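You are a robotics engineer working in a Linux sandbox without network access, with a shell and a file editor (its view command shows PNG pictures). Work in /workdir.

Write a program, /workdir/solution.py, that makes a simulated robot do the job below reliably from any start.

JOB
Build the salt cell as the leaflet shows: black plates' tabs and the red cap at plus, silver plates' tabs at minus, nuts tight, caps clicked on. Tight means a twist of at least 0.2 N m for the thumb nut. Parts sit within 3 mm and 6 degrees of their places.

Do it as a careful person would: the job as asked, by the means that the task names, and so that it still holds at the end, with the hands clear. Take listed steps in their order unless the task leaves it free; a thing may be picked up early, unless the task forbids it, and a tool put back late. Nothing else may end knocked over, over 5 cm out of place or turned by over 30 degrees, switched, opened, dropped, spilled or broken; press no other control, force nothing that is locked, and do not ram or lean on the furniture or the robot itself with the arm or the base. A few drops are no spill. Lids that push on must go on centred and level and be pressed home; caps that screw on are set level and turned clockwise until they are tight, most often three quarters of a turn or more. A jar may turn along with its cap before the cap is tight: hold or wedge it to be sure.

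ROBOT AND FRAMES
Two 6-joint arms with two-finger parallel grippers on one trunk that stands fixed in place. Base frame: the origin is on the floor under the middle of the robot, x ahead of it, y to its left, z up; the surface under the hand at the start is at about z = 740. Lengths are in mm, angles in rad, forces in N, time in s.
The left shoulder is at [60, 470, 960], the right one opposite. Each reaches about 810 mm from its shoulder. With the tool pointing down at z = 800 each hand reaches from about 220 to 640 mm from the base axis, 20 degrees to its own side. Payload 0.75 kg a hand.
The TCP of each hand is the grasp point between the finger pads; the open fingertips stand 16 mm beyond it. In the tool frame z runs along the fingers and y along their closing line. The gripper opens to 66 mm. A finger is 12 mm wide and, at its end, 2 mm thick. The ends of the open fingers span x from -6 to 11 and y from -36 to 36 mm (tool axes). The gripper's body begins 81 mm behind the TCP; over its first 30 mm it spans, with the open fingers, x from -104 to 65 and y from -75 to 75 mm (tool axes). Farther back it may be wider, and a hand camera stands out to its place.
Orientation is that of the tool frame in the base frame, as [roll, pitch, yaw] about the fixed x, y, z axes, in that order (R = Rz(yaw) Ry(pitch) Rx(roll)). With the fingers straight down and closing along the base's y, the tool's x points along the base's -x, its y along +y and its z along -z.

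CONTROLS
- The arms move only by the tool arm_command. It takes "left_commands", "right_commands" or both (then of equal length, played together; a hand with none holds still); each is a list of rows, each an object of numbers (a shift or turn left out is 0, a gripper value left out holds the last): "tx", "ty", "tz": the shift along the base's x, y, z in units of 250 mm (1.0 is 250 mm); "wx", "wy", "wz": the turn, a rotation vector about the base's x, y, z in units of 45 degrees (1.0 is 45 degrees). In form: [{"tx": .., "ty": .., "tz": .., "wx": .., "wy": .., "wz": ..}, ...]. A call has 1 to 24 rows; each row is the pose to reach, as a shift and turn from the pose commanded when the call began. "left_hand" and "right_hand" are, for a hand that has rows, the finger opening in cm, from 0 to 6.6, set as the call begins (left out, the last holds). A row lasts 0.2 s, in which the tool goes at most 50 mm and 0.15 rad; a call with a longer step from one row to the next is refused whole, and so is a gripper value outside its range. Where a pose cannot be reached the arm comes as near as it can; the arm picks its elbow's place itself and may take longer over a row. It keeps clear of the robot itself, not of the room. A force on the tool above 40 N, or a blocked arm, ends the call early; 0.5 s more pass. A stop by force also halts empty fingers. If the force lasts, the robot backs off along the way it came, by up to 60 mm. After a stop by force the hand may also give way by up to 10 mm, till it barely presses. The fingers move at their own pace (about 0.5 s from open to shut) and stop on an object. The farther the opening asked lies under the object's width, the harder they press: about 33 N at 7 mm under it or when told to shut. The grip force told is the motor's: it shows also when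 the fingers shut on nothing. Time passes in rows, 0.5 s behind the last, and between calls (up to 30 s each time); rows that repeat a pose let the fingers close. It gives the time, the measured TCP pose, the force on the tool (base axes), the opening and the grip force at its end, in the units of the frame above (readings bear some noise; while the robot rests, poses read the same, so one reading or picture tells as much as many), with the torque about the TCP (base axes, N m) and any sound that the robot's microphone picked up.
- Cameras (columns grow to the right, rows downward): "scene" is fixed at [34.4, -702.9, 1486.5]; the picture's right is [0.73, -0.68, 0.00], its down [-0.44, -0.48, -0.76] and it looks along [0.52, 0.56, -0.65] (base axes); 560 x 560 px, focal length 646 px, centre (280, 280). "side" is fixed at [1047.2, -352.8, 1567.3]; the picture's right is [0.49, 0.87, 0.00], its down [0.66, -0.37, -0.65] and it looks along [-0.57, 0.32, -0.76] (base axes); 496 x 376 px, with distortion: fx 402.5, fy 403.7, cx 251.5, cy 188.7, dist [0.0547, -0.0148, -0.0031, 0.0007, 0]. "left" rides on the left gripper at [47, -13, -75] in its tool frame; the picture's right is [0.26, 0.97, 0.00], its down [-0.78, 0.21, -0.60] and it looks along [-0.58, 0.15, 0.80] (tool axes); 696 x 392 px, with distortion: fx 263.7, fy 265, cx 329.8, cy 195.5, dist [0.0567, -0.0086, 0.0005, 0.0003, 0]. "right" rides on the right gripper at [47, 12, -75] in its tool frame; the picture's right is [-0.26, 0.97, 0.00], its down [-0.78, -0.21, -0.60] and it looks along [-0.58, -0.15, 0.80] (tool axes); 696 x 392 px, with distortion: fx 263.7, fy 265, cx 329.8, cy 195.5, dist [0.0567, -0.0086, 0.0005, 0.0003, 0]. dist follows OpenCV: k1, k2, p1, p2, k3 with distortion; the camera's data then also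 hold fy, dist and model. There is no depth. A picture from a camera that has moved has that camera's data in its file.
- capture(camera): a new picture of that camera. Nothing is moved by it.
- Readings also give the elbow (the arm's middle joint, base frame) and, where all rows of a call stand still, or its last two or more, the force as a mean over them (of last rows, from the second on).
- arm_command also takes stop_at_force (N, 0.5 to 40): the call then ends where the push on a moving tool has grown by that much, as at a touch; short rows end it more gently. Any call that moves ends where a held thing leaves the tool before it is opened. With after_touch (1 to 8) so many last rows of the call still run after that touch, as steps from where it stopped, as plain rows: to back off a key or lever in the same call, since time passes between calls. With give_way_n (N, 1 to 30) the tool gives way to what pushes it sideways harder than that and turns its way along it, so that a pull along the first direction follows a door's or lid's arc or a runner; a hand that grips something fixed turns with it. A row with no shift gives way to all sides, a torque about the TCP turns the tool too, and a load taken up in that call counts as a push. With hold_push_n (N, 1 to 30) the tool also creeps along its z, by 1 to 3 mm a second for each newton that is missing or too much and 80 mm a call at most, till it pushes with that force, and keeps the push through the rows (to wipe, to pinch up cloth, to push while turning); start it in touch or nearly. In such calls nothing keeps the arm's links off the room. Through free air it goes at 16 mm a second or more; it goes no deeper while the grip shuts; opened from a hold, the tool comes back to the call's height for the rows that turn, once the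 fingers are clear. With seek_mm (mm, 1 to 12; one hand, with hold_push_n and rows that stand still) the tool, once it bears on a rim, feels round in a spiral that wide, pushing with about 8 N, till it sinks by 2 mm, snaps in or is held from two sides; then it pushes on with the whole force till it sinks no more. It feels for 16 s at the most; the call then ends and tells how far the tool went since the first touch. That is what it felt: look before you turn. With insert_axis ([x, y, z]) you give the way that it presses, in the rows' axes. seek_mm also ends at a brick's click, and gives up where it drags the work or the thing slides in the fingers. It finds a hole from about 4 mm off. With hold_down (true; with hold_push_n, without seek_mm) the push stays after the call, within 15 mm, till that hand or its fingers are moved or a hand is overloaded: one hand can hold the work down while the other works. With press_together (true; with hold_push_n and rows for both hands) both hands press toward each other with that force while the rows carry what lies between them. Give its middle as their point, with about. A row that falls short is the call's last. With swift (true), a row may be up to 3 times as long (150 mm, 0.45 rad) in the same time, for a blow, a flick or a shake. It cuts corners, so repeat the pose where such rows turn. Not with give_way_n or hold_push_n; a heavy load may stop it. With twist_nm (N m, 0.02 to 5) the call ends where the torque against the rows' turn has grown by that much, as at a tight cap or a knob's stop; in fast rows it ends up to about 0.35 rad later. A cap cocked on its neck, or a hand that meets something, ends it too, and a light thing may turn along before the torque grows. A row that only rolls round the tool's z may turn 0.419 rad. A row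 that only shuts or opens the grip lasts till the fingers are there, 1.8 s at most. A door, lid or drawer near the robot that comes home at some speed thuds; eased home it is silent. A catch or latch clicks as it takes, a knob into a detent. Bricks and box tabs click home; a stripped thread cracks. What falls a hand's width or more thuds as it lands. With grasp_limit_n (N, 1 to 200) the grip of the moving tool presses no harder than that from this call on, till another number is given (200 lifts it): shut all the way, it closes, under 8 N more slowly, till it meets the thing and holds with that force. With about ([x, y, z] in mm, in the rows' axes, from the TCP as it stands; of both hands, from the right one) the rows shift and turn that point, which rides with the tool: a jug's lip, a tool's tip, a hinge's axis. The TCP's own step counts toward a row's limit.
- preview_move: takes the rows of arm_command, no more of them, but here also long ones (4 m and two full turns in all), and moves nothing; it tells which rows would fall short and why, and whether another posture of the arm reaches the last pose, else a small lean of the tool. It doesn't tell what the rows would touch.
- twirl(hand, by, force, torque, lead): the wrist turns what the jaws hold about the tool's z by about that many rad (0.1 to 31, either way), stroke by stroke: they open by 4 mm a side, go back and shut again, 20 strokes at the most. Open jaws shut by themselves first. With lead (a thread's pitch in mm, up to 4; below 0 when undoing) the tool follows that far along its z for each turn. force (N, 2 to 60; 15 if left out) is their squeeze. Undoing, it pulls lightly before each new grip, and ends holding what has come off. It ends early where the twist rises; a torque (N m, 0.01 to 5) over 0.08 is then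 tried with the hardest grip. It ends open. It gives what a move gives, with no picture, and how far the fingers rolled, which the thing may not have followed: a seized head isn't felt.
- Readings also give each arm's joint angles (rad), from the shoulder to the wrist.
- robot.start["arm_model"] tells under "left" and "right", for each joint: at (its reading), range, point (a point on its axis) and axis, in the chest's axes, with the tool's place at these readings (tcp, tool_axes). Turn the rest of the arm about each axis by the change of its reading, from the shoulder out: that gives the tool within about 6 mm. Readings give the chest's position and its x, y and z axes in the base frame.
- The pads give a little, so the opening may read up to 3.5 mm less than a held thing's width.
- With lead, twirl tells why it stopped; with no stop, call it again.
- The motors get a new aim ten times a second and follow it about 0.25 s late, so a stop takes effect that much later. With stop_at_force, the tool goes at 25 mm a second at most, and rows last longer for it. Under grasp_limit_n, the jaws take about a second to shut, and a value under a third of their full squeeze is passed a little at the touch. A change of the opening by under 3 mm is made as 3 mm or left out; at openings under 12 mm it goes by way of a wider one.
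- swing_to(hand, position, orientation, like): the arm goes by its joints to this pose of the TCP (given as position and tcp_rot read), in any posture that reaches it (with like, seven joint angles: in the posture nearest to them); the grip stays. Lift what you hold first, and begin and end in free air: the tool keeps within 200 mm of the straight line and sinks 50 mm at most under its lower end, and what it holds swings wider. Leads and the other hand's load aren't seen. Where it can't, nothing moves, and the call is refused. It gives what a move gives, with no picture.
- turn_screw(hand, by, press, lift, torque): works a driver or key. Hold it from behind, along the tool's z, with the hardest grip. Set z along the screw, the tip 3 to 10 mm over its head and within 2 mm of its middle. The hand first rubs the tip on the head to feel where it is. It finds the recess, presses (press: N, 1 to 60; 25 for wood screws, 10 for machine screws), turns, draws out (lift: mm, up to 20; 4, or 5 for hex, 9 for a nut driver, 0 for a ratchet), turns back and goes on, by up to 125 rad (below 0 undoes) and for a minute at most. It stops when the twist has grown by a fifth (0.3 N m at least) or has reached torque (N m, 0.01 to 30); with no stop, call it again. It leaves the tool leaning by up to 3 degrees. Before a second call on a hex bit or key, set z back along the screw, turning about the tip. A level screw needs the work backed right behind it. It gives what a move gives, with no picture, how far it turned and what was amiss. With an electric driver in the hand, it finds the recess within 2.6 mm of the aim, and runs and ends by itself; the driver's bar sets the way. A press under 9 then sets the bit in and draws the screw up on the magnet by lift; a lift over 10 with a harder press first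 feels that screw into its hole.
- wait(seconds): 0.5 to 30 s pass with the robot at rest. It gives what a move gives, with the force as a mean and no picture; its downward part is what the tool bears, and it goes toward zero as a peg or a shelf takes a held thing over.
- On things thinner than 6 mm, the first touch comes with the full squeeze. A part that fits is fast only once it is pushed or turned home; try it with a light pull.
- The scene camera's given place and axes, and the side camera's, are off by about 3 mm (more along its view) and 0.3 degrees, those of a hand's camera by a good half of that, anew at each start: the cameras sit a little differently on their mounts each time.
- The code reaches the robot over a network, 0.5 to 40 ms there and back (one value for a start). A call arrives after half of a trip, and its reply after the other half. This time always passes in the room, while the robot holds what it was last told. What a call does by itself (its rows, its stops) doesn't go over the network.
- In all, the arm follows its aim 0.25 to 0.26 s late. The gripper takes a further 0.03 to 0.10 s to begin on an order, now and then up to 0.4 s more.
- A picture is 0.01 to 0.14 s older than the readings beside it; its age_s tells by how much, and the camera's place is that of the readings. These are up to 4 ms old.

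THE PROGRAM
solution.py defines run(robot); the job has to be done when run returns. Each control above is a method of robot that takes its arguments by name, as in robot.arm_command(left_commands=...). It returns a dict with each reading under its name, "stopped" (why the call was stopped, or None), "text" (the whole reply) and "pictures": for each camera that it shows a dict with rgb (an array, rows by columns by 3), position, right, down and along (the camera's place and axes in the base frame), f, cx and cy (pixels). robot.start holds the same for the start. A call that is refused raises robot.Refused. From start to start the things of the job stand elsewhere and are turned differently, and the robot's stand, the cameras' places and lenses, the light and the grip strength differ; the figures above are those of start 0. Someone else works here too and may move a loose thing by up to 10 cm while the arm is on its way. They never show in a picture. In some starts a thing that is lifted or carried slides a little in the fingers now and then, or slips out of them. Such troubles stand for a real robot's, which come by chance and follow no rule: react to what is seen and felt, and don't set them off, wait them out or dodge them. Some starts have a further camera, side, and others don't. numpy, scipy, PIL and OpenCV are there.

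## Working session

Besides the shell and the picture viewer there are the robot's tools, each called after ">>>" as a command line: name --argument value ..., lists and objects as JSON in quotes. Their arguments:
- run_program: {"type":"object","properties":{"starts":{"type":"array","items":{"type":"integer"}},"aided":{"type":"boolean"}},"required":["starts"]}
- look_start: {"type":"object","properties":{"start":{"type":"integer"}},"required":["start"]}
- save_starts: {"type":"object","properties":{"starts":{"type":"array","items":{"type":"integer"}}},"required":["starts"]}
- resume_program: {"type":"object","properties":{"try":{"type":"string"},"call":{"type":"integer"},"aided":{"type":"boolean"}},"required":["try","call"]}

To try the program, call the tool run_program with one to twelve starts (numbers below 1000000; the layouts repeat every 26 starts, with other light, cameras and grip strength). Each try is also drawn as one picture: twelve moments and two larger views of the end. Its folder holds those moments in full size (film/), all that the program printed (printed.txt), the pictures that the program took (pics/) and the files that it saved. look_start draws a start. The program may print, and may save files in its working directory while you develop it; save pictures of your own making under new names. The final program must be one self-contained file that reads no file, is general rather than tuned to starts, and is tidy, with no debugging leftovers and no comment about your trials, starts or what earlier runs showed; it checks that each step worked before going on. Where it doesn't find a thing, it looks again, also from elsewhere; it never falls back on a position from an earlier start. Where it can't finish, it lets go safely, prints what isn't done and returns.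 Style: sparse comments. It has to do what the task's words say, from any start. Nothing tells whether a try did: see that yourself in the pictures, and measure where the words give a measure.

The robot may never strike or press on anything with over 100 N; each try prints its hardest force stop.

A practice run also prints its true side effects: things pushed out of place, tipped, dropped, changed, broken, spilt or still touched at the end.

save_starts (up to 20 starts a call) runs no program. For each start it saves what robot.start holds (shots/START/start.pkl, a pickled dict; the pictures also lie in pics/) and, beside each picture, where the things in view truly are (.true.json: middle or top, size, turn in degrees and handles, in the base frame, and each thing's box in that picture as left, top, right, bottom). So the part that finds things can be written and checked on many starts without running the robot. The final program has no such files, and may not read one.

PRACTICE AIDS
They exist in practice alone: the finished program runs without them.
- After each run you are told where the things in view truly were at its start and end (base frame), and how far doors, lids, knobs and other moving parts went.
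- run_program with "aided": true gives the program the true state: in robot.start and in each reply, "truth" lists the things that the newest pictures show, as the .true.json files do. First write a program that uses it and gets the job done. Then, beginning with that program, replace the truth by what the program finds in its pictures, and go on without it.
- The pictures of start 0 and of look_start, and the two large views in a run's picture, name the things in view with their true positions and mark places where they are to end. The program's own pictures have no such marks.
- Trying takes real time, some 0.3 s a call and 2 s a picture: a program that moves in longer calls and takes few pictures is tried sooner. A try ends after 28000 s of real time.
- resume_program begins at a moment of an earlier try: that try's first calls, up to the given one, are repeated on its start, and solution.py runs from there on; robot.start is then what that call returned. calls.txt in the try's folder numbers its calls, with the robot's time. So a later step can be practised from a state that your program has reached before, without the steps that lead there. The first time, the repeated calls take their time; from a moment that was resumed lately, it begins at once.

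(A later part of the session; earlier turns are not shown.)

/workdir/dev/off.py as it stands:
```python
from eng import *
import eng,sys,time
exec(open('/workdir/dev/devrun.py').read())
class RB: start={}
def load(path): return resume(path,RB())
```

>>> run_program --starts '[10,15,16,20,23,24,32,31,27,40,28,45]' --aided true

```text
start 10: the program ran to its end; ended at 1459 s after 799 calls; force stops 0; side effects: none; picture: runs/042_start10/film.png
truly, at the start (base frame, mm): anode plate middle [554.0, 289.0, 755.0], turned -174.0 degrees; spacer ring middle [448.0, 99.0, 744.0], turned 52.0 degrees; spacer ring middle [332.0, 19.0, 744.0], turned -56.0 degrees; cathode plate middle [579.0, -298.0, 755.0], turned -159.0 degrees; spacer ring middle [536.0, 417.0, 744.0], turned 149.0 degrees; spacer ring middle [399.0, 6.0, 744.0], turned 52.0 degrees; anode plate middle [562.0, 209.0, 755.0], turned -174.0 degrees; spacer ring middle [671.0, 387.0, 744.0], turned -123.0 degrees; spacer ring middle [399.0, -140.0, 744.0], turned -114.0 degrees; cathode plate middle [609.0, -372.0, 755.0], turned -159.0 degrees; spacer ring middle [401.0, 45.0, 744.0], turned 144.0 degrees; spacer ring middle [270.0, -407.0, 744.0], turned -149.0 degrees; anode plate middle [570.0, 130.0, 755.0], turned -174.0 degrees; clamp bar middle [627.0, -451.0, 758.0], turned 21.0 degrees; thumb nut middle [331.0, -147.0, 747.0], turned -142.0 degrees; thumb nut middle [466.0, -226.0, 747.0], turned -125.0 degrees
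truly, at the end (base frame, mm): anode plate middle [549.0, -88.0, 809.0], turned -90.0 degrees; spacer ring middle [549.0, -140.0, 794.0], turned 30.0 degrees; spacer ring middle [549.0, -59.0, 784.0], turned -98.0 degrees; cathode plate middle [549.0, -89.0, 799.0], turned -90.0 degrees; spacer ring middle [549.0, -60.0, 804.0], turned 115.0 degrees; spacer ring middle [550.0, -139.0, 784.0], turned 41.0 degrees; anode plate middle [549.0, -89.0, 789.0], turned -90.0 degrees; spacer ring middle [549.0, -139.0, 804.0], turned -180.0 degrees; spacer ring middle [549.0, -139.0, 774.0], turned -127.0 degrees; cathode plate middle [549.0, -88.0, 779.0], turned -90.0 degrees; spacer ring middle [550.0, -60.0, 794.0], turned 121.0 degrees; spacer ring middle [549.0, -59.0, 774.0], turned -54.0 degrees; anode plate middle [549.0, -89.0, 769.0], turned -90.0 degrees; clamp bar middle [549.0, -99.0, 814.0], turned 90.0 degrees; thumb nut middle [550.0, -59.0, 825.0], turned 179.0 degrees; thumb nut middle [550.0, -139.0, 825.0], turned -134.0 degrees
236 TROUBLE the ring is not where it was
  STOP 720 stopped in row 4 (right hand): the held thing left the tool; the commanded pose is now the measured one
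   768 heard snap
   794 heard snap
real 3231 cpu 86 pics 163

start 15: the program ran to its end; ended at 1466 s after 821 calls; force stops 0; side effects: none; picture: runs/042_start15/film.png
truly, at the start (base frame, mm): anode plate middle [621.0, 290.0, 755.0], turned 168.0 degrees; spacer ring middle [477.0, 99.0, 744.0], turned -8.0 degrees; spacer ring middle [407.0, -177.0, 744.0], turned 1.0 degrees; cathode plate middle [528.0, -288.0, 755.0], turned -178.0 degrees; spacer ring middle [397.0, 151.0, 744.0], turned -14.0 degrees; spacer ring middle [662.0, -288.0, 744.0], turned 16.0 degrees; anode plate middle [604.0, 212.0, 755.0], turned 168.0 degrees; spacer ring middle [727.0, 325.0, 744.0], turned 130.0 degrees; spacer ring middle [365.0, -317.0, 744.0], turned 76.0 degrees; cathode plate middle [531.0, -368.0, 755.0], turned -178.0 degrees; spacer ring middle [340.0, -103.0, 744.0], turned -107.0 degrees; spacer ring middle [644.0, -403.0, 744.0], turned 163.0 degrees; anode plate middle [587.0, 134.0, 755.0], turned 168.0 degrees; clamp bar middle [522.0, -448.0, 758.0], turned 2.0 degrees; thumb nut middle [449.0, -83.0, 747.0], turned -149.0 degrees; thumb nut middle [383.0, -232.0, 747.0], turned 26.0 degrees
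truly, at the end (base frame, mm): anode plate middle [550.0, -89.0, 808.0], turned -90.0 degrees; spacer ring middle [550.0, -139.0, 793.0], turned -46.0 degrees; spacer ring middle [550.0, -139.0, 774.0], turned 0.0 degrees; cathode plate middle [550.0, -88.0, 778.0], turned -90.0 degrees; spacer ring middle [550.0, -59.0, 803.0], turned -13.0 degrees; spacer ring middle [550.0, -59.0, 793.0], turned 40.0 degrees; anode plate middle [550.0, -88.0, 788.0], turned -90.0 degrees; spacer ring middle [550.0, -139.0, 803.0], turned 40.0 degrees; spacer ring middle [550.0, -59.0, 774.0], turned 141.0 degrees; cathode plate middle [550.0, -88.0, 798.0], turned -90.0 degrees; spacer ring middle [550.0, -59.0, 783.0], turned -59.0 degrees; spacer ring middle [550.0, -139.0, 783.0], turned -173.0 degrees; anode plate middle [550.0, -88.0, 769.0], turned -90.0 degrees; clamp bar middle [550.0, -99.0, 813.0], turned -90.0 degrees; thumb nut middle [550.0, -139.0, 825.0], turned 60.0 degrees; thumb nut middle [551.0, -59.0, 825.0], turned -142.0 degrees
   790 heard snap
   816 heard snap
real 3577 cpu 80 pics 163

start 16: the program ran to its end; ended at 1401 s after 793 calls; force stops 0; side effects: none; picture: runs/042_start16/film.png
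truly, at the start (base frame, mm): anode plate middle [592.0, 325.0, 755.0], turned -170.0 degrees; spacer ring middle [257.0, 164.0, 744.0], turned -157.0 degrees; spacer ring middle [310.0, -337.0, 744.0], turned 31.0 degrees; cathode plate middle [581.0, -270.0, 755.0], turned 180.0 degrees; spacer ring middle [413.0, 173.0, 744.0], turned 8.0 degrees; spacer ring middle [673.0, -503.0, 744.0], turned 3.0 degrees; anode plate middle [606.0, 246.0, 755.0], turned -170.0 degrees; spacer ring middle [387.0, 38.0, 744.0], turned 173.0 degrees; spacer ring middle [350.0, -233.0, 744.0], turned 69.0 degrees; cathode plate middle [581.0, -350.0, 755.0], turned 180.0 degrees; spacer ring middle [451.0, 175.0, 744.0], turned 173.0 degrees; spacer ring middle [331.0, -49.0, 744.0], turned -103.0 degrees; anode plate middle [620.0, 168.0, 755.0], turned -170.0 degrees; clamp bar middle [570.0, -430.0, 758.0], turned 0.0 degrees; thumb nut middle [397.0, -86.0, 747.0], turned 101.0 degrees; thumb nut middle [441.0, -252.0, 747.0], turned -111.0 degrees
truly, at the end (base frame, mm): anode plate middle [549.0, -89.0, 809.0], turned -90.0 degrees; spacer ring middle [550.0, -140.0, 794.0], turned 179.0 degrees; spacer ring middle [550.0, -59.0, 774.0], turned 102.0 degrees; cathode plate middle [550.0, -88.0, 779.0], turned -90.0 degrees; spacer ring middle [550.0, -59.0, 804.0], turned -4.0 degrees; spacer ring middle [550.0, -59.0, 794.0], turned 38.0 degrees; anode plate middle [550.0, -88.0, 789.0], turned -90.0 degrees; spacer ring middle [550.0, -140.0, 784.0], turned 145.0 degrees; spacer ring middle [550.0, -140.0, 774.0], turned 75.0 degrees; cathode plate middle [550.0, -89.0, 799.0], turned -90.0 degrees; spacer ring middle [550.0, -140.0, 804.0], turned 145.0 degrees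; spacer ring middle [550.0, -59.0, 784.0], turned -42.0 degrees; anode plate middle [550.0, -88.0, 769.0], turned -90.0 degrees; clamp bar middle [549.0, -99.0, 813.0], turned 90.0 degrees; thumb nut middle [550.0, -139.0, 825.0], turned 55.0 degrees; thumb nut middle [550.0, -59.0, 825.0], turned -132.0 degrees
  STOP 702 stopped in row 6 (right hand): the held thing left the tool; the commanded pose is now the measured one
   745 heard snap
   788 heard snap
real 3275 cpu 79 pics 155

start 20: the program ran to its end; ended at 1446 s after 827 calls; force stops 0; side effects: none; picture: runs/042_start20/film.png
truly, at the start (base frame, mm): anode plate middle [544.0, 209.0, 755.0], turned -172.0 degrees; spacer ring middle [438.0, -267.0, 744.0], turned 119.0 degrees; spacer ring middle [357.0, -402.0, 744.0], turned -3.0 degrees; cathode plate middle [599.0, -395.0, 755.0], turned -179.0 degrees; spacer ring middle [436.0, -47.0, 744.0], turned -148.0 degrees; spacer ring middle [470.0, -391.0, 744.0], turned 155.0 degrees; anode plate middle [554.0, 129.0, 755.0], turned -172.0 degrees; spacer ring middle [712.0, 256.0, 744.0], turned -7.0 degrees; spacer ring middle [286.0, -204.0, 744.0], turned -127.0 degrees; cathode plate middle [600.0, -475.0, 755.0], turned -179.0 degrees; spacer ring middle [306.0, 226.0, 744.0], turned 146.0 degrees; spacer ring middle [487.0, -633.0, 744.0], turned -78.0 degrees; anode plate middle [565.0, 50.0, 755.0], turned -172.0 degrees; clamp bar middle [589.0, -555.0, 758.0], turned 1.0 degrees; thumb nut middle [451.0, -157.0, 747.0], turned -94.0 degrees; thumb nut middle [391.0, -274.0, 747.0], turned -54.0 degrees
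truly, at the end (base frame, mm): anode plate middle [548.0, -190.0, 808.0], turned -90.0 degrees; spacer ring middle [549.0, -240.0, 783.0], turned 132.0 degrees; spacer ring middle [549.0, -160.0, 774.0], turned -1.0 degrees; cathode plate middle [549.0, -189.0, 779.0], turned -90.0 degrees; spacer ring middle [549.0, -240.0, 793.0], turned -159.0 degrees; spacer ring middle [549.0, -160.0, 784.0], turned -179.0 degrees; anode plate middle [549.0, -189.0, 788.0], turned -90.0 degrees; spacer ring middle [548.0, -240.0, 803.0], turned -90.0 degrees; spacer ring middle [549.0, -240.0, 774.0], turned -141.0 degrees; cathode plate middle [548.0, -189.0, 798.0], turned -90.0 degrees; spacer ring middle [548.0, -160.0, 803.0], turned 109.0 degrees; spacer ring middle [549.0, -160.0, 793.0], turned -17.0 degrees; anode plate middle [549.0, -189.0, 769.0], turned -90.0 degrees; clamp bar middle [548.0, -201.0, 813.0], turned 90.0 degrees; thumb nut middle [549.0, -240.0, 825.0], turned 155.0 degrees; thumb nut middle [549.0, -160.0, 825.0], turned -177.0 degrees
98 TROUBLE the ring is not where it was
  STOP 577 stopped in row 5 (right hand): the held thing left the tool; the commanded pose is now the measured one
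  STOP 744 stopped in row 3 (right hand): the held thing left the tool; the commanded pose is now the measured one
   784 heard snap
   822 heard snap
real 3744 cpu 80 pics 176

start 23: the program ran to its end; ended at 1641 s after 938 calls; force stops 0; side effects: none; picture: runs/042_start23/film.png
truly, at the start (base frame, mm): anode plate middle [508.0, 320.0, 755.0], turned -176.0 degrees; spacer ring middle [748.0, 291.0, 744.0], turned 155.0 degrees; spacer ring middle [642.0, -190.0, 744.0], turned 104.0 degrees; cathode plate middle [696.0, -294.0, 755.0], turned 152.0 degrees; spacer ring middle [346.0, 247.0, 744.0], turned 115.0 degrees; spacer ring middle [417.0, -193.0, 744.0], turned -165.0 degrees; anode plate middle [514.0, 241.0, 755.0], turned -176.0 degrees; spacer ring middle [416.0, 3.0, 744.0], turned -42.0 degrees; spacer ring middle [497.0, -449.0, 744.0], turned 167.0 degrees; cathode plate middle [657.0, -365.0, 755.0], turned 152.0 degrees; spacer ring middle [361.0, 134.0, 744.0], turned -71.0 degrees; spacer ring middle [457.0, -237.0, 744.0], turned 162.0 degrees; anode plate middle [520.0, 161.0, 755.0], turned -176.0 degrees; clamp bar middle [610.0, -430.0, 758.0], turned -28.0 degrees; thumb nut middle [467.0, -121.0, 747.0], turned 33.0 degrees; thumb nut middle [310.0, -123.0, 747.0], turned -56.0 degrees
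truly, at the end (base frame, mm): anode plate middle [549.0, -89.0, 809.0], turned -90.0 degrees; spacer ring middle [549.0, -139.0, 804.0], turned 46.0 degrees; cathode plate middle [549.0, -89.0, 799.0], turned -90.0 degrees; spacer ring middle [549.0, -59.0, 804.0], turned 92.0 degrees; spacer ring middle [550.0, -139.0, 774.0], turned -157.0 degrees; anode plate middle [550.0, -88.0, 789.0], turned -90.0 degrees; spacer ring middle [549.0, -59.0, 794.0], turned -67.0 degrees; spacer ring middle [550.0, -59.0, 774.0], turned -124.0 degrees; cathode plate middle [550.0, -88.0, 779.0], turned -90.0 degrees; spacer ring middle [549.0, -139.0, 794.0], turned -83.0 degrees; spacer ring middle [550.0, -59.0, 784.0], turned -170.0 degrees; anode plate middle [550.0, -87.0, 769.0], turned -90.0 degrees; clamp bar middle [549.0, -99.0, 813.0], turned 90.0 degrees; thumb nut middle [550.0, -139.0, 825.0], turned 123.0 degrees; thumb nut middle [550.0, -59.0, 825.0], turned -121.0 degrees; red terminal cap middle [571.0, 22.0, 808.0], turned 105.0 degrees
840 TROUBLE the red cap lies the other way round
   886 heard snap
   933 heard snap
real 3567 cpu 120 pics 211

start 24: the program ran to its end; ended at 2443 s after 1321 calls; force stops 0; side effects: none; picture: runs/042_start24/film.png
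truly, at the start (base frame, mm): anode plate middle [647.0, 271.0, 755.0], turned 160.0 degrees; spacer ring middle [397.0, 1.0, 744.0], turned -57.0 degrees; spacer ring middle [435.0, -160.0, 744.0], turned -49.0 degrees; cathode plate middle [623.0, -277.0, 755.0], turned 179.0 degrees; spacer ring middle [323.0, 353.0, 744.0], turned 105.0 degrees; spacer ring middle [394.0, -42.0, 744.0], turned -175.0 degrees; anode plate middle [620.0, 196.0, 755.0], turned 160.0 degrees; spacer ring middle [378.0, 370.0, 744.0], turned 65.0 degrees; spacer ring middle [483.0, -529.0, 744.0], turned 141.0 degrees; cathode plate middle [622.0, -357.0, 755.0], turned 179.0 degrees; spacer ring middle [456.0, 162.0, 744.0], turned 107.0 degrees; spacer ring middle [386.0, -437.0, 744.0], turned -157.0 degrees; anode plate middle [592.0, 121.0, 755.0], turned 160.0 degrees; clamp bar middle [609.0, -437.0, 758.0], turned -1.0 degrees; thumb nut middle [392.0, -110.0, 747.0], turned 15.0 degrees; thumb nut middle [260.0, -160.0, 747.0], turned 0.0 degrees
truly, at the end (base frame, mm): anode plate middle [549.0, -89.0, 809.0], turned -90.0 degrees; spacer ring middle [550.0, -59.0, 794.0], turned -93.0 degrees; spacer ring middle [551.0, -59.0, 784.0], turned -59.0 degrees; cathode plate middle [550.0, -89.0, 799.0], turned -90.0 degrees; spacer ring middle [550.0, -59.0, 804.0], turned 83.0 degrees; spacer ring middle [550.0, -140.0, 784.0], turned 178.0 degrees; anode plate middle [550.0, -89.0, 789.0], turned -90.0 degrees; spacer ring middle [550.0, -139.0, 804.0], turned 42.0 degrees; cathode plate middle [550.0, -88.0, 779.0], turned -90.0 degrees; spacer ring middle [550.0, -139.0, 794.0], turned 82.0 degrees; anode plate middle [550.0, -88.0, 769.0], turned -90.0 degrees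; clamp bar middle [550.0, -99.0, 813.0], turned 90.0 degrees; thumb nut middle [550.0, -59.0, 825.0], turned -22.0 degrees; thumb nut middle [550.0, -139.0, 825.0], turned -56.0 degrees; red terminal cap middle [571.0, 22.0, 808.0], turned 113.0 degrees; black terminal cap middle [529.0, 22.0, 808.0], turned 171.0 degrees
739 TROUBLE no nut is to be found
799 TROUBLE no nut is to be found
855 TROUBLE no nut is to be found
911 TROUBLE no nut is to be found
966 TROUBLE no nut is to be found
1023 TROUBLE no nut is to be found
1080 TROUBLE no nut is to be found
   1289 heard snap
   1316 heard snap
real 4166 cpu 179 pics 392

start 32: the program ran to its end; ended at 1893 s after 1134 calls; force stops 0; side effects: none; picture: runs/042_start32/film.png
truly, at the start (base frame, mm): anode plate middle [687.0, 325.0, 755.0], turned 157.0 degrees; spacer ring middle [380.0, 361.0, 744.0], turned 149.0 degrees; spacer ring middle [669.0, -282.0, 744.0], turned 80.0 degrees; cathode plate middle [542.0, -260.0, 755.0], turned -174.0 degrees; spacer ring middle [469.0, 300.0, 744.0], turned 7.0 degrees; spacer ring middle [357.0, -263.0, 744.0], turned 38.0 degrees; anode plate middle [656.0, 251.0, 755.0], turned 157.0 degrees; spacer ring middle [449.0, 350.0, 744.0], turned -120.0 degrees; spacer ring middle [333.0, -70.0, 744.0], turned -131.0 degrees; cathode plate middle [550.0, -339.0, 755.0], turned -174.0 degrees; spacer ring middle [480.0, 240.0, 744.0], turned 160.0 degrees; spacer ring middle [466.0, -175.0, 744.0], turned -7.0 degrees; anode plate middle [625.0, 177.0, 755.0], turned 157.0 degrees; clamp bar middle [547.0, -420.0, 758.0], turned 6.0 degrees; thumb nut middle [419.0, -28.0, 747.0], turned 92.0 degrees; thumb nut middle [456.0, -124.0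, 747.0], turned 137.0 degrees
truly, at the end (base frame, mm): anode plate middle [599.0, -38.0, 809.0], turned -90.0 degrees; spacer ring middle [599.0, -9.0, 804.0], turned -162.0 degrees; spacer ring middle [599.0, -89.0, 784.0], turned 112.0 degrees; cathode plate middle [599.0, -38.0, 799.0], turned -90.0 degrees; spacer ring middle [599.0, -90.0, 794.0], turned -54.0 degrees; spacer ring middle [600.0, -89.0, 774.0], turned 94.0 degrees; anode plate middle [600.0, -38.0, 789.0], turned -89.0 degrees; spacer ring middle [599.0, -90.0, 804.0], turned -179.0 degrees; spacer ring middle [599.0, -10.0, 784.0], turned -59.0 degrees; cathode plate middle [600.0, -38.0, 779.0], turned -90.0 degrees; spacer ring middle [599.0, -10.0, 794.0], turned -177.0 degrees; spacer ring middle [600.0, -10.0, 774.0], turned 29.0 degrees; anode plate middle [599.0, -39.0, 769.0], turned -90.0 degrees; clamp bar middle [599.0, -50.0, 813.0], turned -90.0 degrees; thumb nut middle [600.0, -9.0, 825.0], turned 41.0 degrees; thumb nut middle [600.0, -89.0, 825.0], turned 78.0 degrees
1065 TROUBLE the red cap lies the other way round
   1090 heard snap
   1129 heard snap
real 4786 cpu 106 pics 186

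start 31: the program ran to its end; ended at 1408 s after 797 calls; force stops 0; side effects: none; picture: runs/042_start31/film.png
truly, at the start (base frame, mm): anode plate middle [521.0, 333.0, 755.0], turned 163.0 degrees; spacer ring middle [445.0, -263.0, 744.0], turned 65.0 degrees; spacer ring middle [407.0, -346.0, 744.0], turned -14.0 degrees; cathode plate middle [615.0, -276.0, 755.0], turned 178.0 degrees; spacer ring middle [342.0, 247.0, 744.0], turned 145.0 degrees; spacer ring middle [369.0, -260.0, 744.0], turned 16.0 degrees; anode plate middle [498.0, 257.0, 755.0], turned 163.0 degrees; spacer ring middle [622.0, 178.0, 744.0], turned -78.0 degrees; spacer ring middle [431.0, -421.0, 744.0], turned 174.0 degrees; cathode plate middle [612.0, -356.0, 755.0], turned 178.0 degrees; spacer ring middle [351.0, 10.0, 744.0], turned 166.0 degrees; spacer ring middle [457.0, -184.0, 744.0], turned -2.0 degrees; anode plate middle [475.0, 180.0, 755.0], turned 163.0 degrees; clamp bar middle [598.0, -436.0, 758.0], turned -2.0 degrees; thumb nut middle [408.0, -101.0, 747.0], turned -46.0 degrees; thumb nut middle [301.0, -213.0, 747.0], turned 17.0 degrees
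truly, at the end (base frame, mm): anode plate middle [549.0, -90.0, 809.0], turned -91.0 degrees; spacer ring middle [549.0, -140.0, 784.0], turned 74.0 degrees; spacer ring middle [550.0, -60.0, 774.0], turned 47.0 degrees; cathode plate middle [549.0, -89.0, 799.0], turned -91.0 degrees; spacer ring middle [549.0, -60.0, 804.0], turned 157.0 degrees; spacer ring middle [550.0, -60.0, 784.0], turned 61.0 degrees; anode plate middle [549.0, -90.0, 789.0], turned -91.0 degrees; spacer ring middle [549.0, -140.0, 804.0], turned -124.0 degrees; spacer ring middle [549.0, -140.0, 774.0], turned -139.0 degrees; cathode plate middle [550.0, -90.0, 779.0], turned -90.0 degrees; spacer ring middle [549.0, -140.0, 794.0], turned 149.0 degrees; spacer ring middle [550.0, -60.0, 794.0], turned -26.0 degrees; anode plate middle [549.0, -90.0, 769.0], turned -90.0 degrees; clamp bar middle [549.0, -101.0, 813.0], turned 89.0 degrees; thumb nut middle [549.0, -140.0, 825.0], turned -63.0 degrees; thumb nut middle [550.0, -60.0, 825.0], turned -44.0 degrees
   765 heard snap
   792 heard snap
real 3510 cpu 74 pics 157

start 27: the program ran to its end; ended at 1795 s after 1185 calls; force stops 0; side effects: none; picture: runs/042_start27/film.png
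truly, at the start (base frame, mm): anode plate middle [610.0, 369.0, 755.0], turned -150.0 degrees; spacer ring middle [467.0, 43.0, 744.0], turned -86.0 degrees; spacer ring middle [433.0, -441.0, 744.0], turned -8.0 degrees; cathode plate middle [631.0, -220.0, 755.0], turned 180.0 degrees; spacer ring middle [354.0, 89.0, 744.0], turned -83.0 degrees; spacer ring middle [383.0, -47.0, 744.0], turned 24.0 degrees; anode plate middle [650.0, 299.0, 755.0], turned -150.0 degrees; spacer ring middle [357.0, 202.0, 744.0], turned 12.0 degrees; spacer ring middle [505.0, -369.0, 744.0], turned -164.0 degrees; cathode plate middle [631.0, -300.0, 755.0], turned 180.0 degrees; spacer ring middle [487.0, 206.0, 744.0], turned -178.0 degrees; spacer ring middle [460.0, -124.0, 744.0], turned -111.0 degrees; anode plate middle [691.0, 230.0, 755.0], turned -150.0 degrees; clamp bar middle [620.0, -380.0, 758.0], turned 0.0 degrees; thumb nut middle [385.0, -1.0, 747.0], turned -56.0 degrees; thumb nut middle [435.0, -35.0, 747.0], turned 47.0 degrees
truly, at the end (base frame, mm): anode plate middle [600.0, -39.0, 809.0], turned -90.0 degrees; spacer ring middle [600.0, -89.0, 794.0], turned -100.0 degrees; cathode plate middle [600.0, -39.0, 799.0], turned -90.0 degrees; spacer ring middle [600.0, -10.0, 794.0], turned -83.0 degrees; anode plate middle [600.0, -39.0, 789.0], turned -90.0 degrees; spacer ring middle [600.0, -90.0, 804.0], turned -33.0 degrees; cathode plate middle [600.0, -39.0, 779.0], turned -89.0 degrees; spacer ring middle [600.0, -9.0, 804.0], turned 119.0 degrees; anode plate middle [601.0, -38.0, 769.0], turned -89.0 degrees; clamp bar middle [600.0, -49.0, 814.0], turned 90.0 degrees; thumb nut middle [600.0, -9.0, 825.0], turned -114.0 degrees;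 thumb nut middle [601.0, -89.0, 825.0], turned 60.0 degrees; red terminal cap middle [621.0, 72.0, 808.0], turned 115.0 degrees; black terminal cap middle [579.0, 71.0, 808.0], turned 55.0 degrees; plate rest middle [620.0, -300.0, 747.0], turned -90.0 degrees; plate rest middle [641.0, 294.0, 747.0], turned -60.0 degrees
153 TROUBLE the ring does not go on
   1128 heard snap
   1180 heard snap
real 4895 cpu 93 pics 199

start 40: the program ran to its end; ended at 1415 s after 819 calls; force stops 0; side effects: none; picture: runs/042_start40/film.png
truly, at the start (base frame, mm): anode plate middle [580.0, 279.0, 755.0], turned 169.0 degrees; spacer ring middle [447.0, -299.0, 744.0], turned 156.0 degrees; spacer ring middle [521.0, -492.0, 744.0], turned -111.0 degrees; cathode plate middle [625.0, -322.0, 755.0], turned -177.0 degrees; spacer ring middle [373.0, 60.0, 744.0], turned 84.0 degrees; spacer ring middle [664.0, -83.0, 744.0], turned 55.0 degrees; anode plate middle [565.0, 201.0, 755.0], turned 169.0 degrees; spacer ring middle [397.0, 124.0, 744.0], turned 173.0 degrees; spacer ring middle [420.0, -478.0, 744.0], turned -68.0 degrees; cathode plate middle [629.0, -402.0, 755.0], turned -177.0 degrees; spacer ring middle [421.0, 169.0, 744.0], turned 91.0 degrees; spacer ring middle [412.0, -372.0, 744.0], turned 58.0 degrees; anode plate middle [550.0, 122.0, 755.0], turned 169.0 degrees; clamp bar middle [621.0, -482.0, 758.0], turned 3.0 degrees; thumb nut middle [439.0, -130.0, 747.0], turned -99.0 degrees; thumb nut middle [384.0, -48.0, 747.0], turned 136.0 degrees
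truly, at the end (base frame, mm): anode plate middle [550.0, -141.0, 808.0], turned -90.0 degrees; spacer ring middle [551.0, -111.0, 783.0], turned 173.0 degrees; spacer ring middle [550.0, -111.0, 793.0], turned -104.0 degrees; cathode plate middle [551.0, -139.0, 778.0], turned -90.0 degrees; spacer ring middle [551.0, -191.0, 793.0], turned 65.0 degrees; spacer ring middle [550.0, -191.0, 783.0], turned 132.0 degrees; anode plate middle [551.0, -139.0, 788.0], turned -90.0 degrees; spacer ring middle [550.0, -111.0, 803.0], turned 139.0 degrees; spacer ring middle [551.0, -111.0, 774.0], turned -57.0 degrees; cathode plate middle [550.0, -139.0, 798.0], turned -90.0 degrees; spacer ring middle [550.0, -191.0, 803.0], turned 32.0 degrees; spacer ring middle [550.0, -191.0, 774.0], turned 69.0 degrees; anode plate middle [550.0, -141.0, 769.0], turned -90.0 degrees; clamp bar middle [550.0, -151.0, 813.0], turned 90.0 degrees; thumb nut middle [551.0, -191.0, 824.0], turned 90.0 degrees; thumb nut middle [551.0, -111.0, 825.0], turned -59.0 degrees
  STOP 747 stopped in row 5 (right hand): the held thing left the tool; the commanded pose is now the measured one
   782 heard snap
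   814 heard snap
real 3800 cpu 71 pics 175

start 28: the program ran to its end; ended at 1421 s after 823 calls; force stops 0; side effects: none; picture: runs/042_start28/film.png
truly, at the start (base frame, mm): anode plate middle [573.0, 328.0, 755.0], turned 173.0 degrees; spacer ring middle [422.0, 269.0, 744.0], turned -46.0 degrees; spacer ring middle [353.0, -261.0, 744.0], turned -154.0 degrees; cathode plate middle [563.0, -314.0, 755.0], turned -177.0 degrees; spacer ring middle [343.0, 131.0, 744.0], turned -126.0 degrees; spacer ring middle [454.0, -277.0, 744.0], turned 137.0 degrees; anode plate middle [564.0, 249.0, 755.0], turned 173.0 degrees; spacer ring middle [309.0, 174.0, 744.0], turned -76.0 degrees; spacer ring middle [401.0, -491.0, 744.0], turned 56.0 degrees; cathode plate middle [567.0, -394.0, 755.0], turned -177.0 degrees; spacer ring middle [694.0, 234.0, 744.0], turned 113.0 degrees; spacer ring middle [428.0, -65.0, 744.0], turned 1.0 degrees; anode plate middle [555.0, 169.0, 755.0], turned 173.0 degrees; clamp bar middle [560.0, -475.0, 758.0], turned 3.0 degrees; thumb nut middle [380.0, -20.0, 747.0], turned -163.0 degrees; thumb nut middle [446.0, -194.0, 747.0], turned -115.0 degrees
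truly, at the end (base frame, mm): anode plate middle [549.0, -88.0, 809.0], turned -90.0 degrees; spacer ring middle [550.0, -60.0, 804.0], turned -70.0 degrees; spacer ring middle [550.0, -139.0, 774.0], turned -131.0 degrees; cathode plate middle [549.0, -89.0, 799.0], turned -90.0 degrees; spacer ring middle [549.0, -60.0, 794.0], turned -154.0 degrees; spacer ring middle [549.0, -60.0, 784.0], turned -174.0 degrees; anode plate middle [550.0, -89.0, 789.0], turned -90.0 degrees; spacer ring middle [550.0, -140.0, 794.0], turned -101.0 degrees; spacer ring middle [549.0, -60.0, 774.0], turned 151.0 degrees; cathode plate middle [549.0, -88.0, 779.0], turned -89.0 degrees; spacer ring middle [550.0, -140.0, 804.0], turned 87.0 degrees; spacer ring middle [550.0, -139.0, 784.0], turned -20.0 degrees; anode plate middle [549.0, -88.0, 769.0], turned -89.0 degrees; clamp bar middle [550.0, -99.0, 813.0], turned 90.0 degrees; thumb nut middle [550.0, -139.0, 825.0], turned 171.0 degrees; thumb nut middle [550.0, -59.0, 825.0], turned -142.0 degrees
  STOP 584 stopped in row 3 (right hand): the held thing left the tool; the commanded pose is now the measured one
  STOP 741 stopped in row 3 (right hand): the held thing left the tool; the commanded pose is now the measured one
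   788 heard snap
   818 heard snap
real 3442 cpu 78 pics 169

start 45: the program ran to its end; ended at 1834 s after 1133 calls; force stops 3, the hardest at 40 N; side effects: none; picture: runs/042_start45/film.png
truly, at the start (base frame, mm): anode plate middle [697.0, 348.0, 755.0], turned 164.0 degrees; spacer ring middle [547.0, 237.0, 744.0], turned 20.0 degrees; spacer ring middle [379.0, -209.0, 744.0], turned -40.0 degrees; cathode plate middle [658.0, -254.0, 755.0], turned 176.0 degrees; spacer ring middle [505.0, 353.0, 744.0], turned 85.0 degrees; spacer ring middle [400.0, 49.0, 744.0], turned -70.0 degrees; anode plate middle [675.0, 271.0, 755.0], turned 164.0 degrees; spacer ring middle [420.0, 8.0, 744.0], turned -25.0 degrees; spacer ring middle [546.0, -301.0, 744.0], turned 73.0 degrees; cathode plate middle [653.0, -334.0, 755.0], turned 176.0 degrees; spacer ring middle [452.0, 190.0, 744.0], turned 8.0 degrees; spacer ring middle [480.0, -230.0, 744.0], turned 134.0 degrees; anode plate middle [653.0, 194.0, 755.0], turned 164.0 degrees; clamp bar middle [637.0, -413.0, 758.0], turned -4.0 degrees; thumb nut middle [515.0, -9.0, 747.0], turned -109.0 degrees; thumb nut middle [467.0, -83.0, 747.0], turned 32.0 degrees
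truly, at the end (base frame, mm): anode plate middle [599.0, -38.0, 809.0], turned -90.0 degrees; spacer ring middle [599.0, -9.0, 804.0], turned -33.0 degrees; spacer ring middle [600.0, -89.0, 774.0], turned 2.0 degrees; cathode plate middle [599.0, -38.0, 799.0], turned -90.0 degrees; spacer ring middle [599.0, -89.0, 804.0], turned -9.0 degrees; spacer ring middle [599.0, -9.0, 774.0], turned -58.0 degrees; anode plate middle [599.0, -38.0, 789.0], turned -90.0 degrees; spacer ring middle [600.0, -9.0, 784.0], turned -13.0 degrees; spacer ring middle [600.0, -9.0, 794.0], turned 148.0 degrees; cathode plate middle [599.0, -39.0, 779.0], turned -90.0 degrees; spacer ring middle [600.0, -89.0, 794.0], turned -4.0 degrees; spacer ring middle [600.0, -89.0, 784.0], turned 174.0 degrees; anode plate middle [599.0, -39.0, 769.0], turned -90.0 degrees; clamp bar middle [599.0, -50.0, 813.0], turned 90.0 degrees; thumb nut middle [600.0, -89.0, 825.0], turned -117.0 degrees; thumb nut middle [600.0, -9.0, 825.0], turned 5.0 degrees
  STOP 425 stopped in row 1 (right hand): the force on the tool passed its limit at 40 N (the readings are from after the stop); the commanded pose is now the measured one
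  STOP 653 stopped in row 6 (right hand): the force on the tool passed its limit at 40 N (the readings are from after the stop); the commanded pose is now the measured one
  STOP 676 stopped in row 2 (right hand): the force on the tool passed its limit at 40 N (the readings are from after the stop); the commanded pose is now the measured one
1059 TROUBLE the red cap is not where it was
   1104 heard snap
   1128 heard snap
real 5363 cpu 100 pics 189
```

```bash
cd /workdir/runs; grep -n -E "survey|PICK.*nut|det nut|TROUBLE" 042_start24/log.txt | cut -c1-170 | head -40; echo; grep -n -B22 -A14 "does not go on" 042_start27/log.txt | cut -c1-190
```

```text
23:  51  140 p22 det nut 0.25 0.62 [ 391. -106.  740.]
24:  74  191 p32 survey [ 551.48 -101.18  740.23] ['nut']
164: 453  782 p140 det nut 0.27 0.89 [ 393. -111.  740.]
165: 501  888 p160 PICK right nut [ 393. -110.  740.] -> [552. -60. 819.] cost 0.9 tilt 39 top
191: 739 1350 p199 TROUBLE no nut is to be found
192: 799 1485 p224 TROUBLE no nut is to be found
193: 855 1591 p249 TROUBLE no nut is to be found
194: 911 1688 p274 TROUBLE no nut is to be found
195: 966 1776 p299 TROUBLE no nut is to be found
196:1023 1882 p324 TROUBLE no nut is to be found
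197:1080 1986 p349 TROUBLE no nut is to be found
198:1116 2056 p365 det nut 0.25 0.95 [ 261. -159.  740.]
199:1116 2056 p365 PICK right nut [ 261. -159.  740.] -> [ 551. -141.  819.] cost 0.4 tilt 35 top

41-  95  207 p30 poke 0 [ -0.63  -0.07 -10.42] [ -0.25  -0.56 -10.35] [0. 0.] 0.79
42-  96  208 p30 on [ -0.25  -0.15 -20.32]
43-  97  210 p30 low [-0.05 38.57 49.45]
44-  98  211 p30 low [ 1.21 39.66 33.42]
45- 101  214 p31 confirm ring 40 1.0 [ 0.42 39.6  30.11]
46- 101  214 p31 PICK right ring [ 428. -447.  740.] -> [598. -98. 770.] cost 1.0 tilt 42 top
47- 105  224 p32 down 1.0 [ 0.6  -0.27  0.96]
48- 107  227 p32 held 16.9 [-0.68  0.    0.39 -0.   -0.25 -0.  ]
49- 113  234 p35 poke 0 [ 1.45  0.56 -1.6 ] [ 0.47 -0.02 -1.75] [0. 0.] 0.88
50- 116  237 p36 poke 1 [ 1.78  0.24 -1.39] [ 1.01  0.33 -1.29] [-0.19  0.01] 0.9
51- 119  241 p37 poke 2 [ 1.86 -0.73 -3.38] [ 1.88 -0.55 -3.72] [-0.59 -0.12] 0.69
52- 120  242 p37 on [ 4.33 -0.08 -7.35]
53- 123  246 p38 poke 3 [ 1.03  1.62 -1.16] [ 1.41  1.69 -1.2 ] [-1.35  0.1 ] 0.61
54- 128  251 p40 poke 4 [ 0.63  1.33 -1.07] [ 0.55  1.42 -1.34] [-1.91 -0.58] 0.61
55- 131  254 p41 poke 5 [ 0.09  0.98 -1.22] [ 0.08  1.21 -1.43] [-2.13 -1.15] 0.66
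56- 134  258 p42 poke 6 [ 0.31  0.19 -1.62] [ 0.42  0.61 -1.74] [-2.16 -1.63] 0.63
57- 137  262 p43 poke 7 [ 0.08 -0.26 -1.87] [ 0.34 -0.21 -2.02] [-2.33 -1.88] 0.62
58- 142  267 p45 poke 8 [ 0.26 -1.46 -2.4 ] [ 0.2  -1.2  -2.79] [-2.47 -1.79] 0.66
59- 145  270 p46 poke 9 [ 0.17 -1.43 -2.89] [ 0.13 -0.86 -3.38] [-2.55 -1.31] 0.71
60- 148  274 p47 poke 10 [-1.12 -0.37 -3.3 ] [-1.15 -0.   -3.51] [-2.6  -0.97] 0.72
61- 151  278 p48 poke 11 [-0.39  0.37 -3.72] [-0.3   0.67 -4.35] [-2.14 -0.97] 0.75
62- 152  280 p48 on [ 1.89  1.64 -5.34]
63: 153  281 p48 TROUBLE the ring does not go on
64- 156  291 p49 wide ring 0.6 0.9 [-0.43 -0.16 -4.53]
65- 160  296 p50 PICK right ring [ 500. -374.  740.] -> [597. -94. 771.] cost 0.9 tilt 42 top
66- 163  300 p51 down -1.2 [-0.6  -0.28 -1.19]
67- 165  303 p51 held 16.8 [ 0.78  0.   -0.98  0.   -0.09 -0.  ]
68- 171  309 p54 poke 0 [-0.45  0.61 -8.92] [-0.52  0.67 -9.15] [0. 0.] 0.94
69- 172  311 p54 on [ -0.47   0.63 -19.76]
70- 173  312 p54 low [  0.16 -40.35  50.3 ]
71- 174  313 p54 low [  0.22 -40.06  31.15]
72- 177  316 p55 confirm ring 41 1.0 [  0.53 -40.21  30.09]
73- 177  316 p55 PICK right bar [268. 163. 740.] -> [270. 100. 740.] cost 0.3 tilt 39 top
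74- 180  322 p56 down 0.6 [-0.66  0.2   0.62]
75- 182  325 p56 held 27.2 [-1.42 -0.   -0.26  0.   -0.11  0.  ]
76- 188  331 p58 PICK right silver plate [ 615. -307.  754.] -> [270. 100. 748.] cost 1.0 tilt 22 under
77- 192  340 p59 down -0.1 [ 0.04  0.39 -0.07]
```

View /workdir/runs/042_start24/film.png

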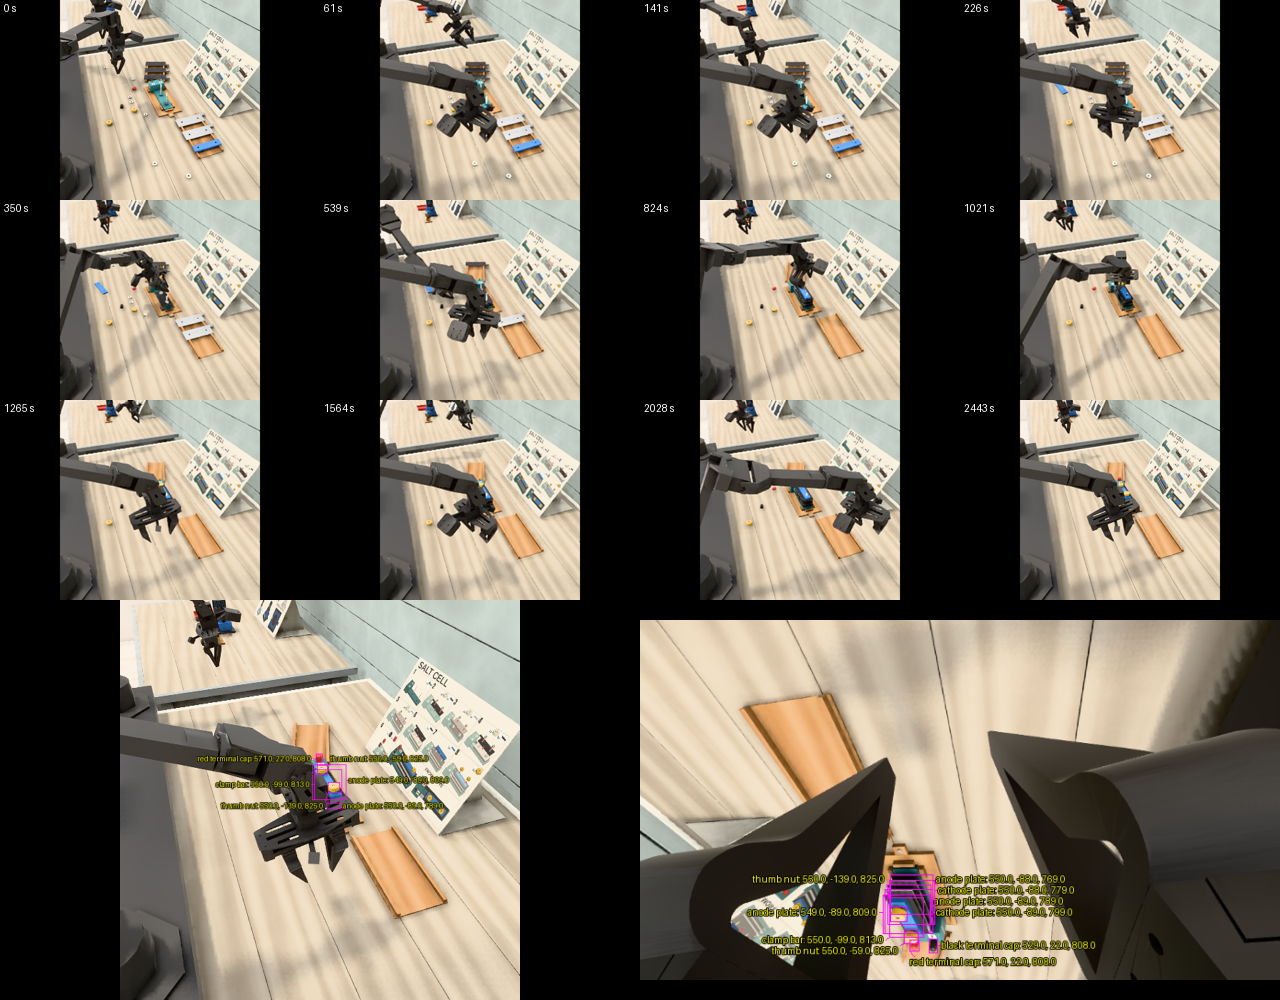

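```bash
cd /workdir/dev; cat rg.py; cat tl.py; ls ../runs/042_start24/pics | head -8; ls ../runs/042_start24/pics | wc -l; cat t7.py | head -40
```

```text
from off import *
import re
def pics(run): return [f for f in sorted(glob.glob(f'../runs/{run}/pics/*.png'),key=lambda f:int(os.path.basename(f).split('_')[0])) if not os.path.basename(f).startswith('000')]
def pic(f):
    p=json.load(open(f[:-3]+'json'));p['rgb']=np.array(Image.open(f).convert('RGB'));return p
def cases(run,kind='ring'):
    L=open(f'../runs/{run}/log.txt').read().splitlines();P=pics(run);out=[];cur=None
    for l in L:
        m=re.match(r' *(\d+) +\d+ p(\d+) (\w+) (.*)',l);n=int(m[2])
        if m[3]=='PICK':
            cur=None
            k=re.match(r'(\w+) (.*?) \[.*tilt (\d+) (\w+)',m[4])
            if k[2]==kind: cur=dict(side=k[1],tilt=int(k[3]),top=k[4]=='top',pics=[],run=run)
        elif m[3]=='TROUBLE': cur=None
        elif cur and m[3]=='held': cur['first']=n+1;cur['w']=float(m[4].split()[0])
        elif cur and m[3]=='poke':
            if not cur['pics']: out.append(cur)
            cur['pics']=list(range(cur['first'],n+1))
    for c in out: c['files']=[P[i-1] for i in c['pics']]
    return out
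def prep(c,b,kind='ring'):
    h=[h for h in b.hands if h.side==c['side']][0]
    g=[g for g in grips(kind,740) if g.tilt==c['tilt'] and g.exact][0]
    V=[]
    for f in c['files']:
        v=View(pic(f),h.camera.seat,h.camera.seat,c['w']);v.balance(h.white);V.append(v)
    return g.seat,V
def fit1(v,seat,kind='ring',s=2.5):
    basis=np.zeros((2,6,6));basis[1]=np.kron(np.eye(2),seat[:3,:3])@np.sqrt(spread(s,np.multiply(3,PARTS[kind].play)))
    u,left,so,fo=v.fit([(SHAPES[kind],seat)],basis);t=basis[1]@u
    return twisted(seat,t),fo[0]/max(so[0],1),np.sqrt(np.diag(basis[1]@left@basis[1].T))
if __name__=='__main__':
    ims=[]
    for run in ('037_start0','037_start1','037_start2','037_start7'):
        b=load(f'../runs/{run}/cal.pkl')
        for c in cases(run):
            seat,V=prep(c,b);row=[]
            for v in V:
                T,sh,sd=fit1(v,seat);d=carry(inv(seat),T[:3,3]);row.append('%5.1f %4.1f %5.1f (%.2f)'%(*d,sh))
            px=V[0].pixels(carry(seat,[0,0,8])).astype(int)
            ims.append(draw(V[0],[(SHAPES['ring'],fit1(V[0],seat)[0])],2.5,(px[0]-38,px[1]-38,px[0]+38,px[1]+38))[:188,:188])
            print(run[-1],c['pics'][0],c['tilt'],' | '.join(row[:4]))
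    save('a',tile(ims,7))
import sys,glob,cv2,numpy as np
from u import save,tile
# usage: tl.py glob ncols scale [x0 y0 x1 y1 as fractions]
F=sum([sorted(glob.glob(g)) for g in sys.argv[1].split(',')],[]);n=int(sys.argv[2]);s=float(sys.argv[3]);b=[float(x) for x in sys.argv[4:8]] or [0,0,1,1]
ims=[]
for f in F:
    im=cv2.imread(f)[...,::-1];h,w=im.shape[:2];im=im[int(b[1]*h):int(b[3]*h),int(b[0]*w):int(b[2]*w)]
    im=cv2.resize(im,None,fx=s,fy=s,interpolation=cv2.INTER_CUBIC if s>1 else cv2.INTER_AREA).copy();cv2.putText(im,f.split('/')[-1][1:-4],(3,im.shape[0]-5),0,.5,(255,80,0),2);ims.append(im)
print(len(ims));save('a',tile(ims,n))
000_left.json
000_left.png
000_right.json
000_right.png
000_scene.json
000_scene.png
000_side.json
000_side.png
792
from rg import *
import re
def samples(v):
    x, y = np.meshgrid(np.arange(270, 720, 6.0), np.arange(-600, 450, 6.0))
    px = v.pixels(np.stack([x, y, np.full_like(x, TABLE)], -1).reshape(-1, 3))
    return v.sample(v.rgb, px[v.visible(px)])
def new(seen):
    light=seen.mean(1);seen=seen[light>0.5*np.percentile(light,80)]
    tint=np.log(seen[:,::2]/seen[:,1:2].clip(1)+1e-3);off=norm(tint-np.median(tint,0),axis=1)
    return np.percentile(seen[off<=np.percentile(off,60)],60,axis=0)
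if __name__=='__main__':
  for d in sorted(glob.glob('../runs/040*')+glob.glob('../runs/038*')):
    b=load(d+'/cal.pkl');n=int(re.search(r'p(\d+) survey',open(d+'/log.txt').read())[1]);P=pics(d[8:])[:n]
    for h in b.hands:
        W=[]
        for f in [f for f in P if h.side in f][:8]:
            p=pic(f);v=View(p,pose_of_camera(p),h.camera.seat,66);W.append(new(samples(v)))
        W=np.array(W);m=np.median(W,0);F=colour_features(W/m)
        print(d[12:].ljust(8),h.side[0],len(W),h.white.round(),m.round(),'old',colour_features(h.white/m),'first',F[0],'max',abs(F).max(0))
```

```bash
cd /workdir/dev; python tl.py '../runs/042_start24/d00[1-3]_v.jpg,../runs/042_start24/d022_v.jpg,../runs/042_start24/d140_v.jpg,../runs/042_start24/d365_v.jpg' 2 1; cd ../runs; grep -h " det " 04[02]*/log.txt | awk '{k=$5; s=$6; if($5=="black"||$5=="red"||$5=="silver"){k=$5"_"$6; s=$7; sh=$8} else sh=$7; if(sh>0.85) print k, s}' | sort | awk '{a[$1]=a[$1]" "$2} END{for(k in a){n=split(a[k],v," "); printf "%s n=%d min %s %s %s %s %s med %s\n",k,n,v[1],v[2],v[3],v[4],v[5],v[int(n/2)]}}'
```

```text
6
nut n=48 min 0.25 0.27 0.28 0.30 0.34 med 0.47
silver_plate n=48 min 0.49 0.59 0.60 0.62 0.65 med 0.80
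red_cap n=26 min 0.44 0.44 0.45 0.46 0.46 med 0.48
ring n=194 min 0.32 0.36 0.37 0.37 0.41 med 0.77
black_plate n=78 min 0.36 0.38 0.43 0.44 0.45 med 0.55
black_cap n=32 min 0.35 0.37 0.38 0.46 0.51 med 0.55
bar n=26 min 0.52 0.60 0.62 0.63 0.64 med 0.79
```

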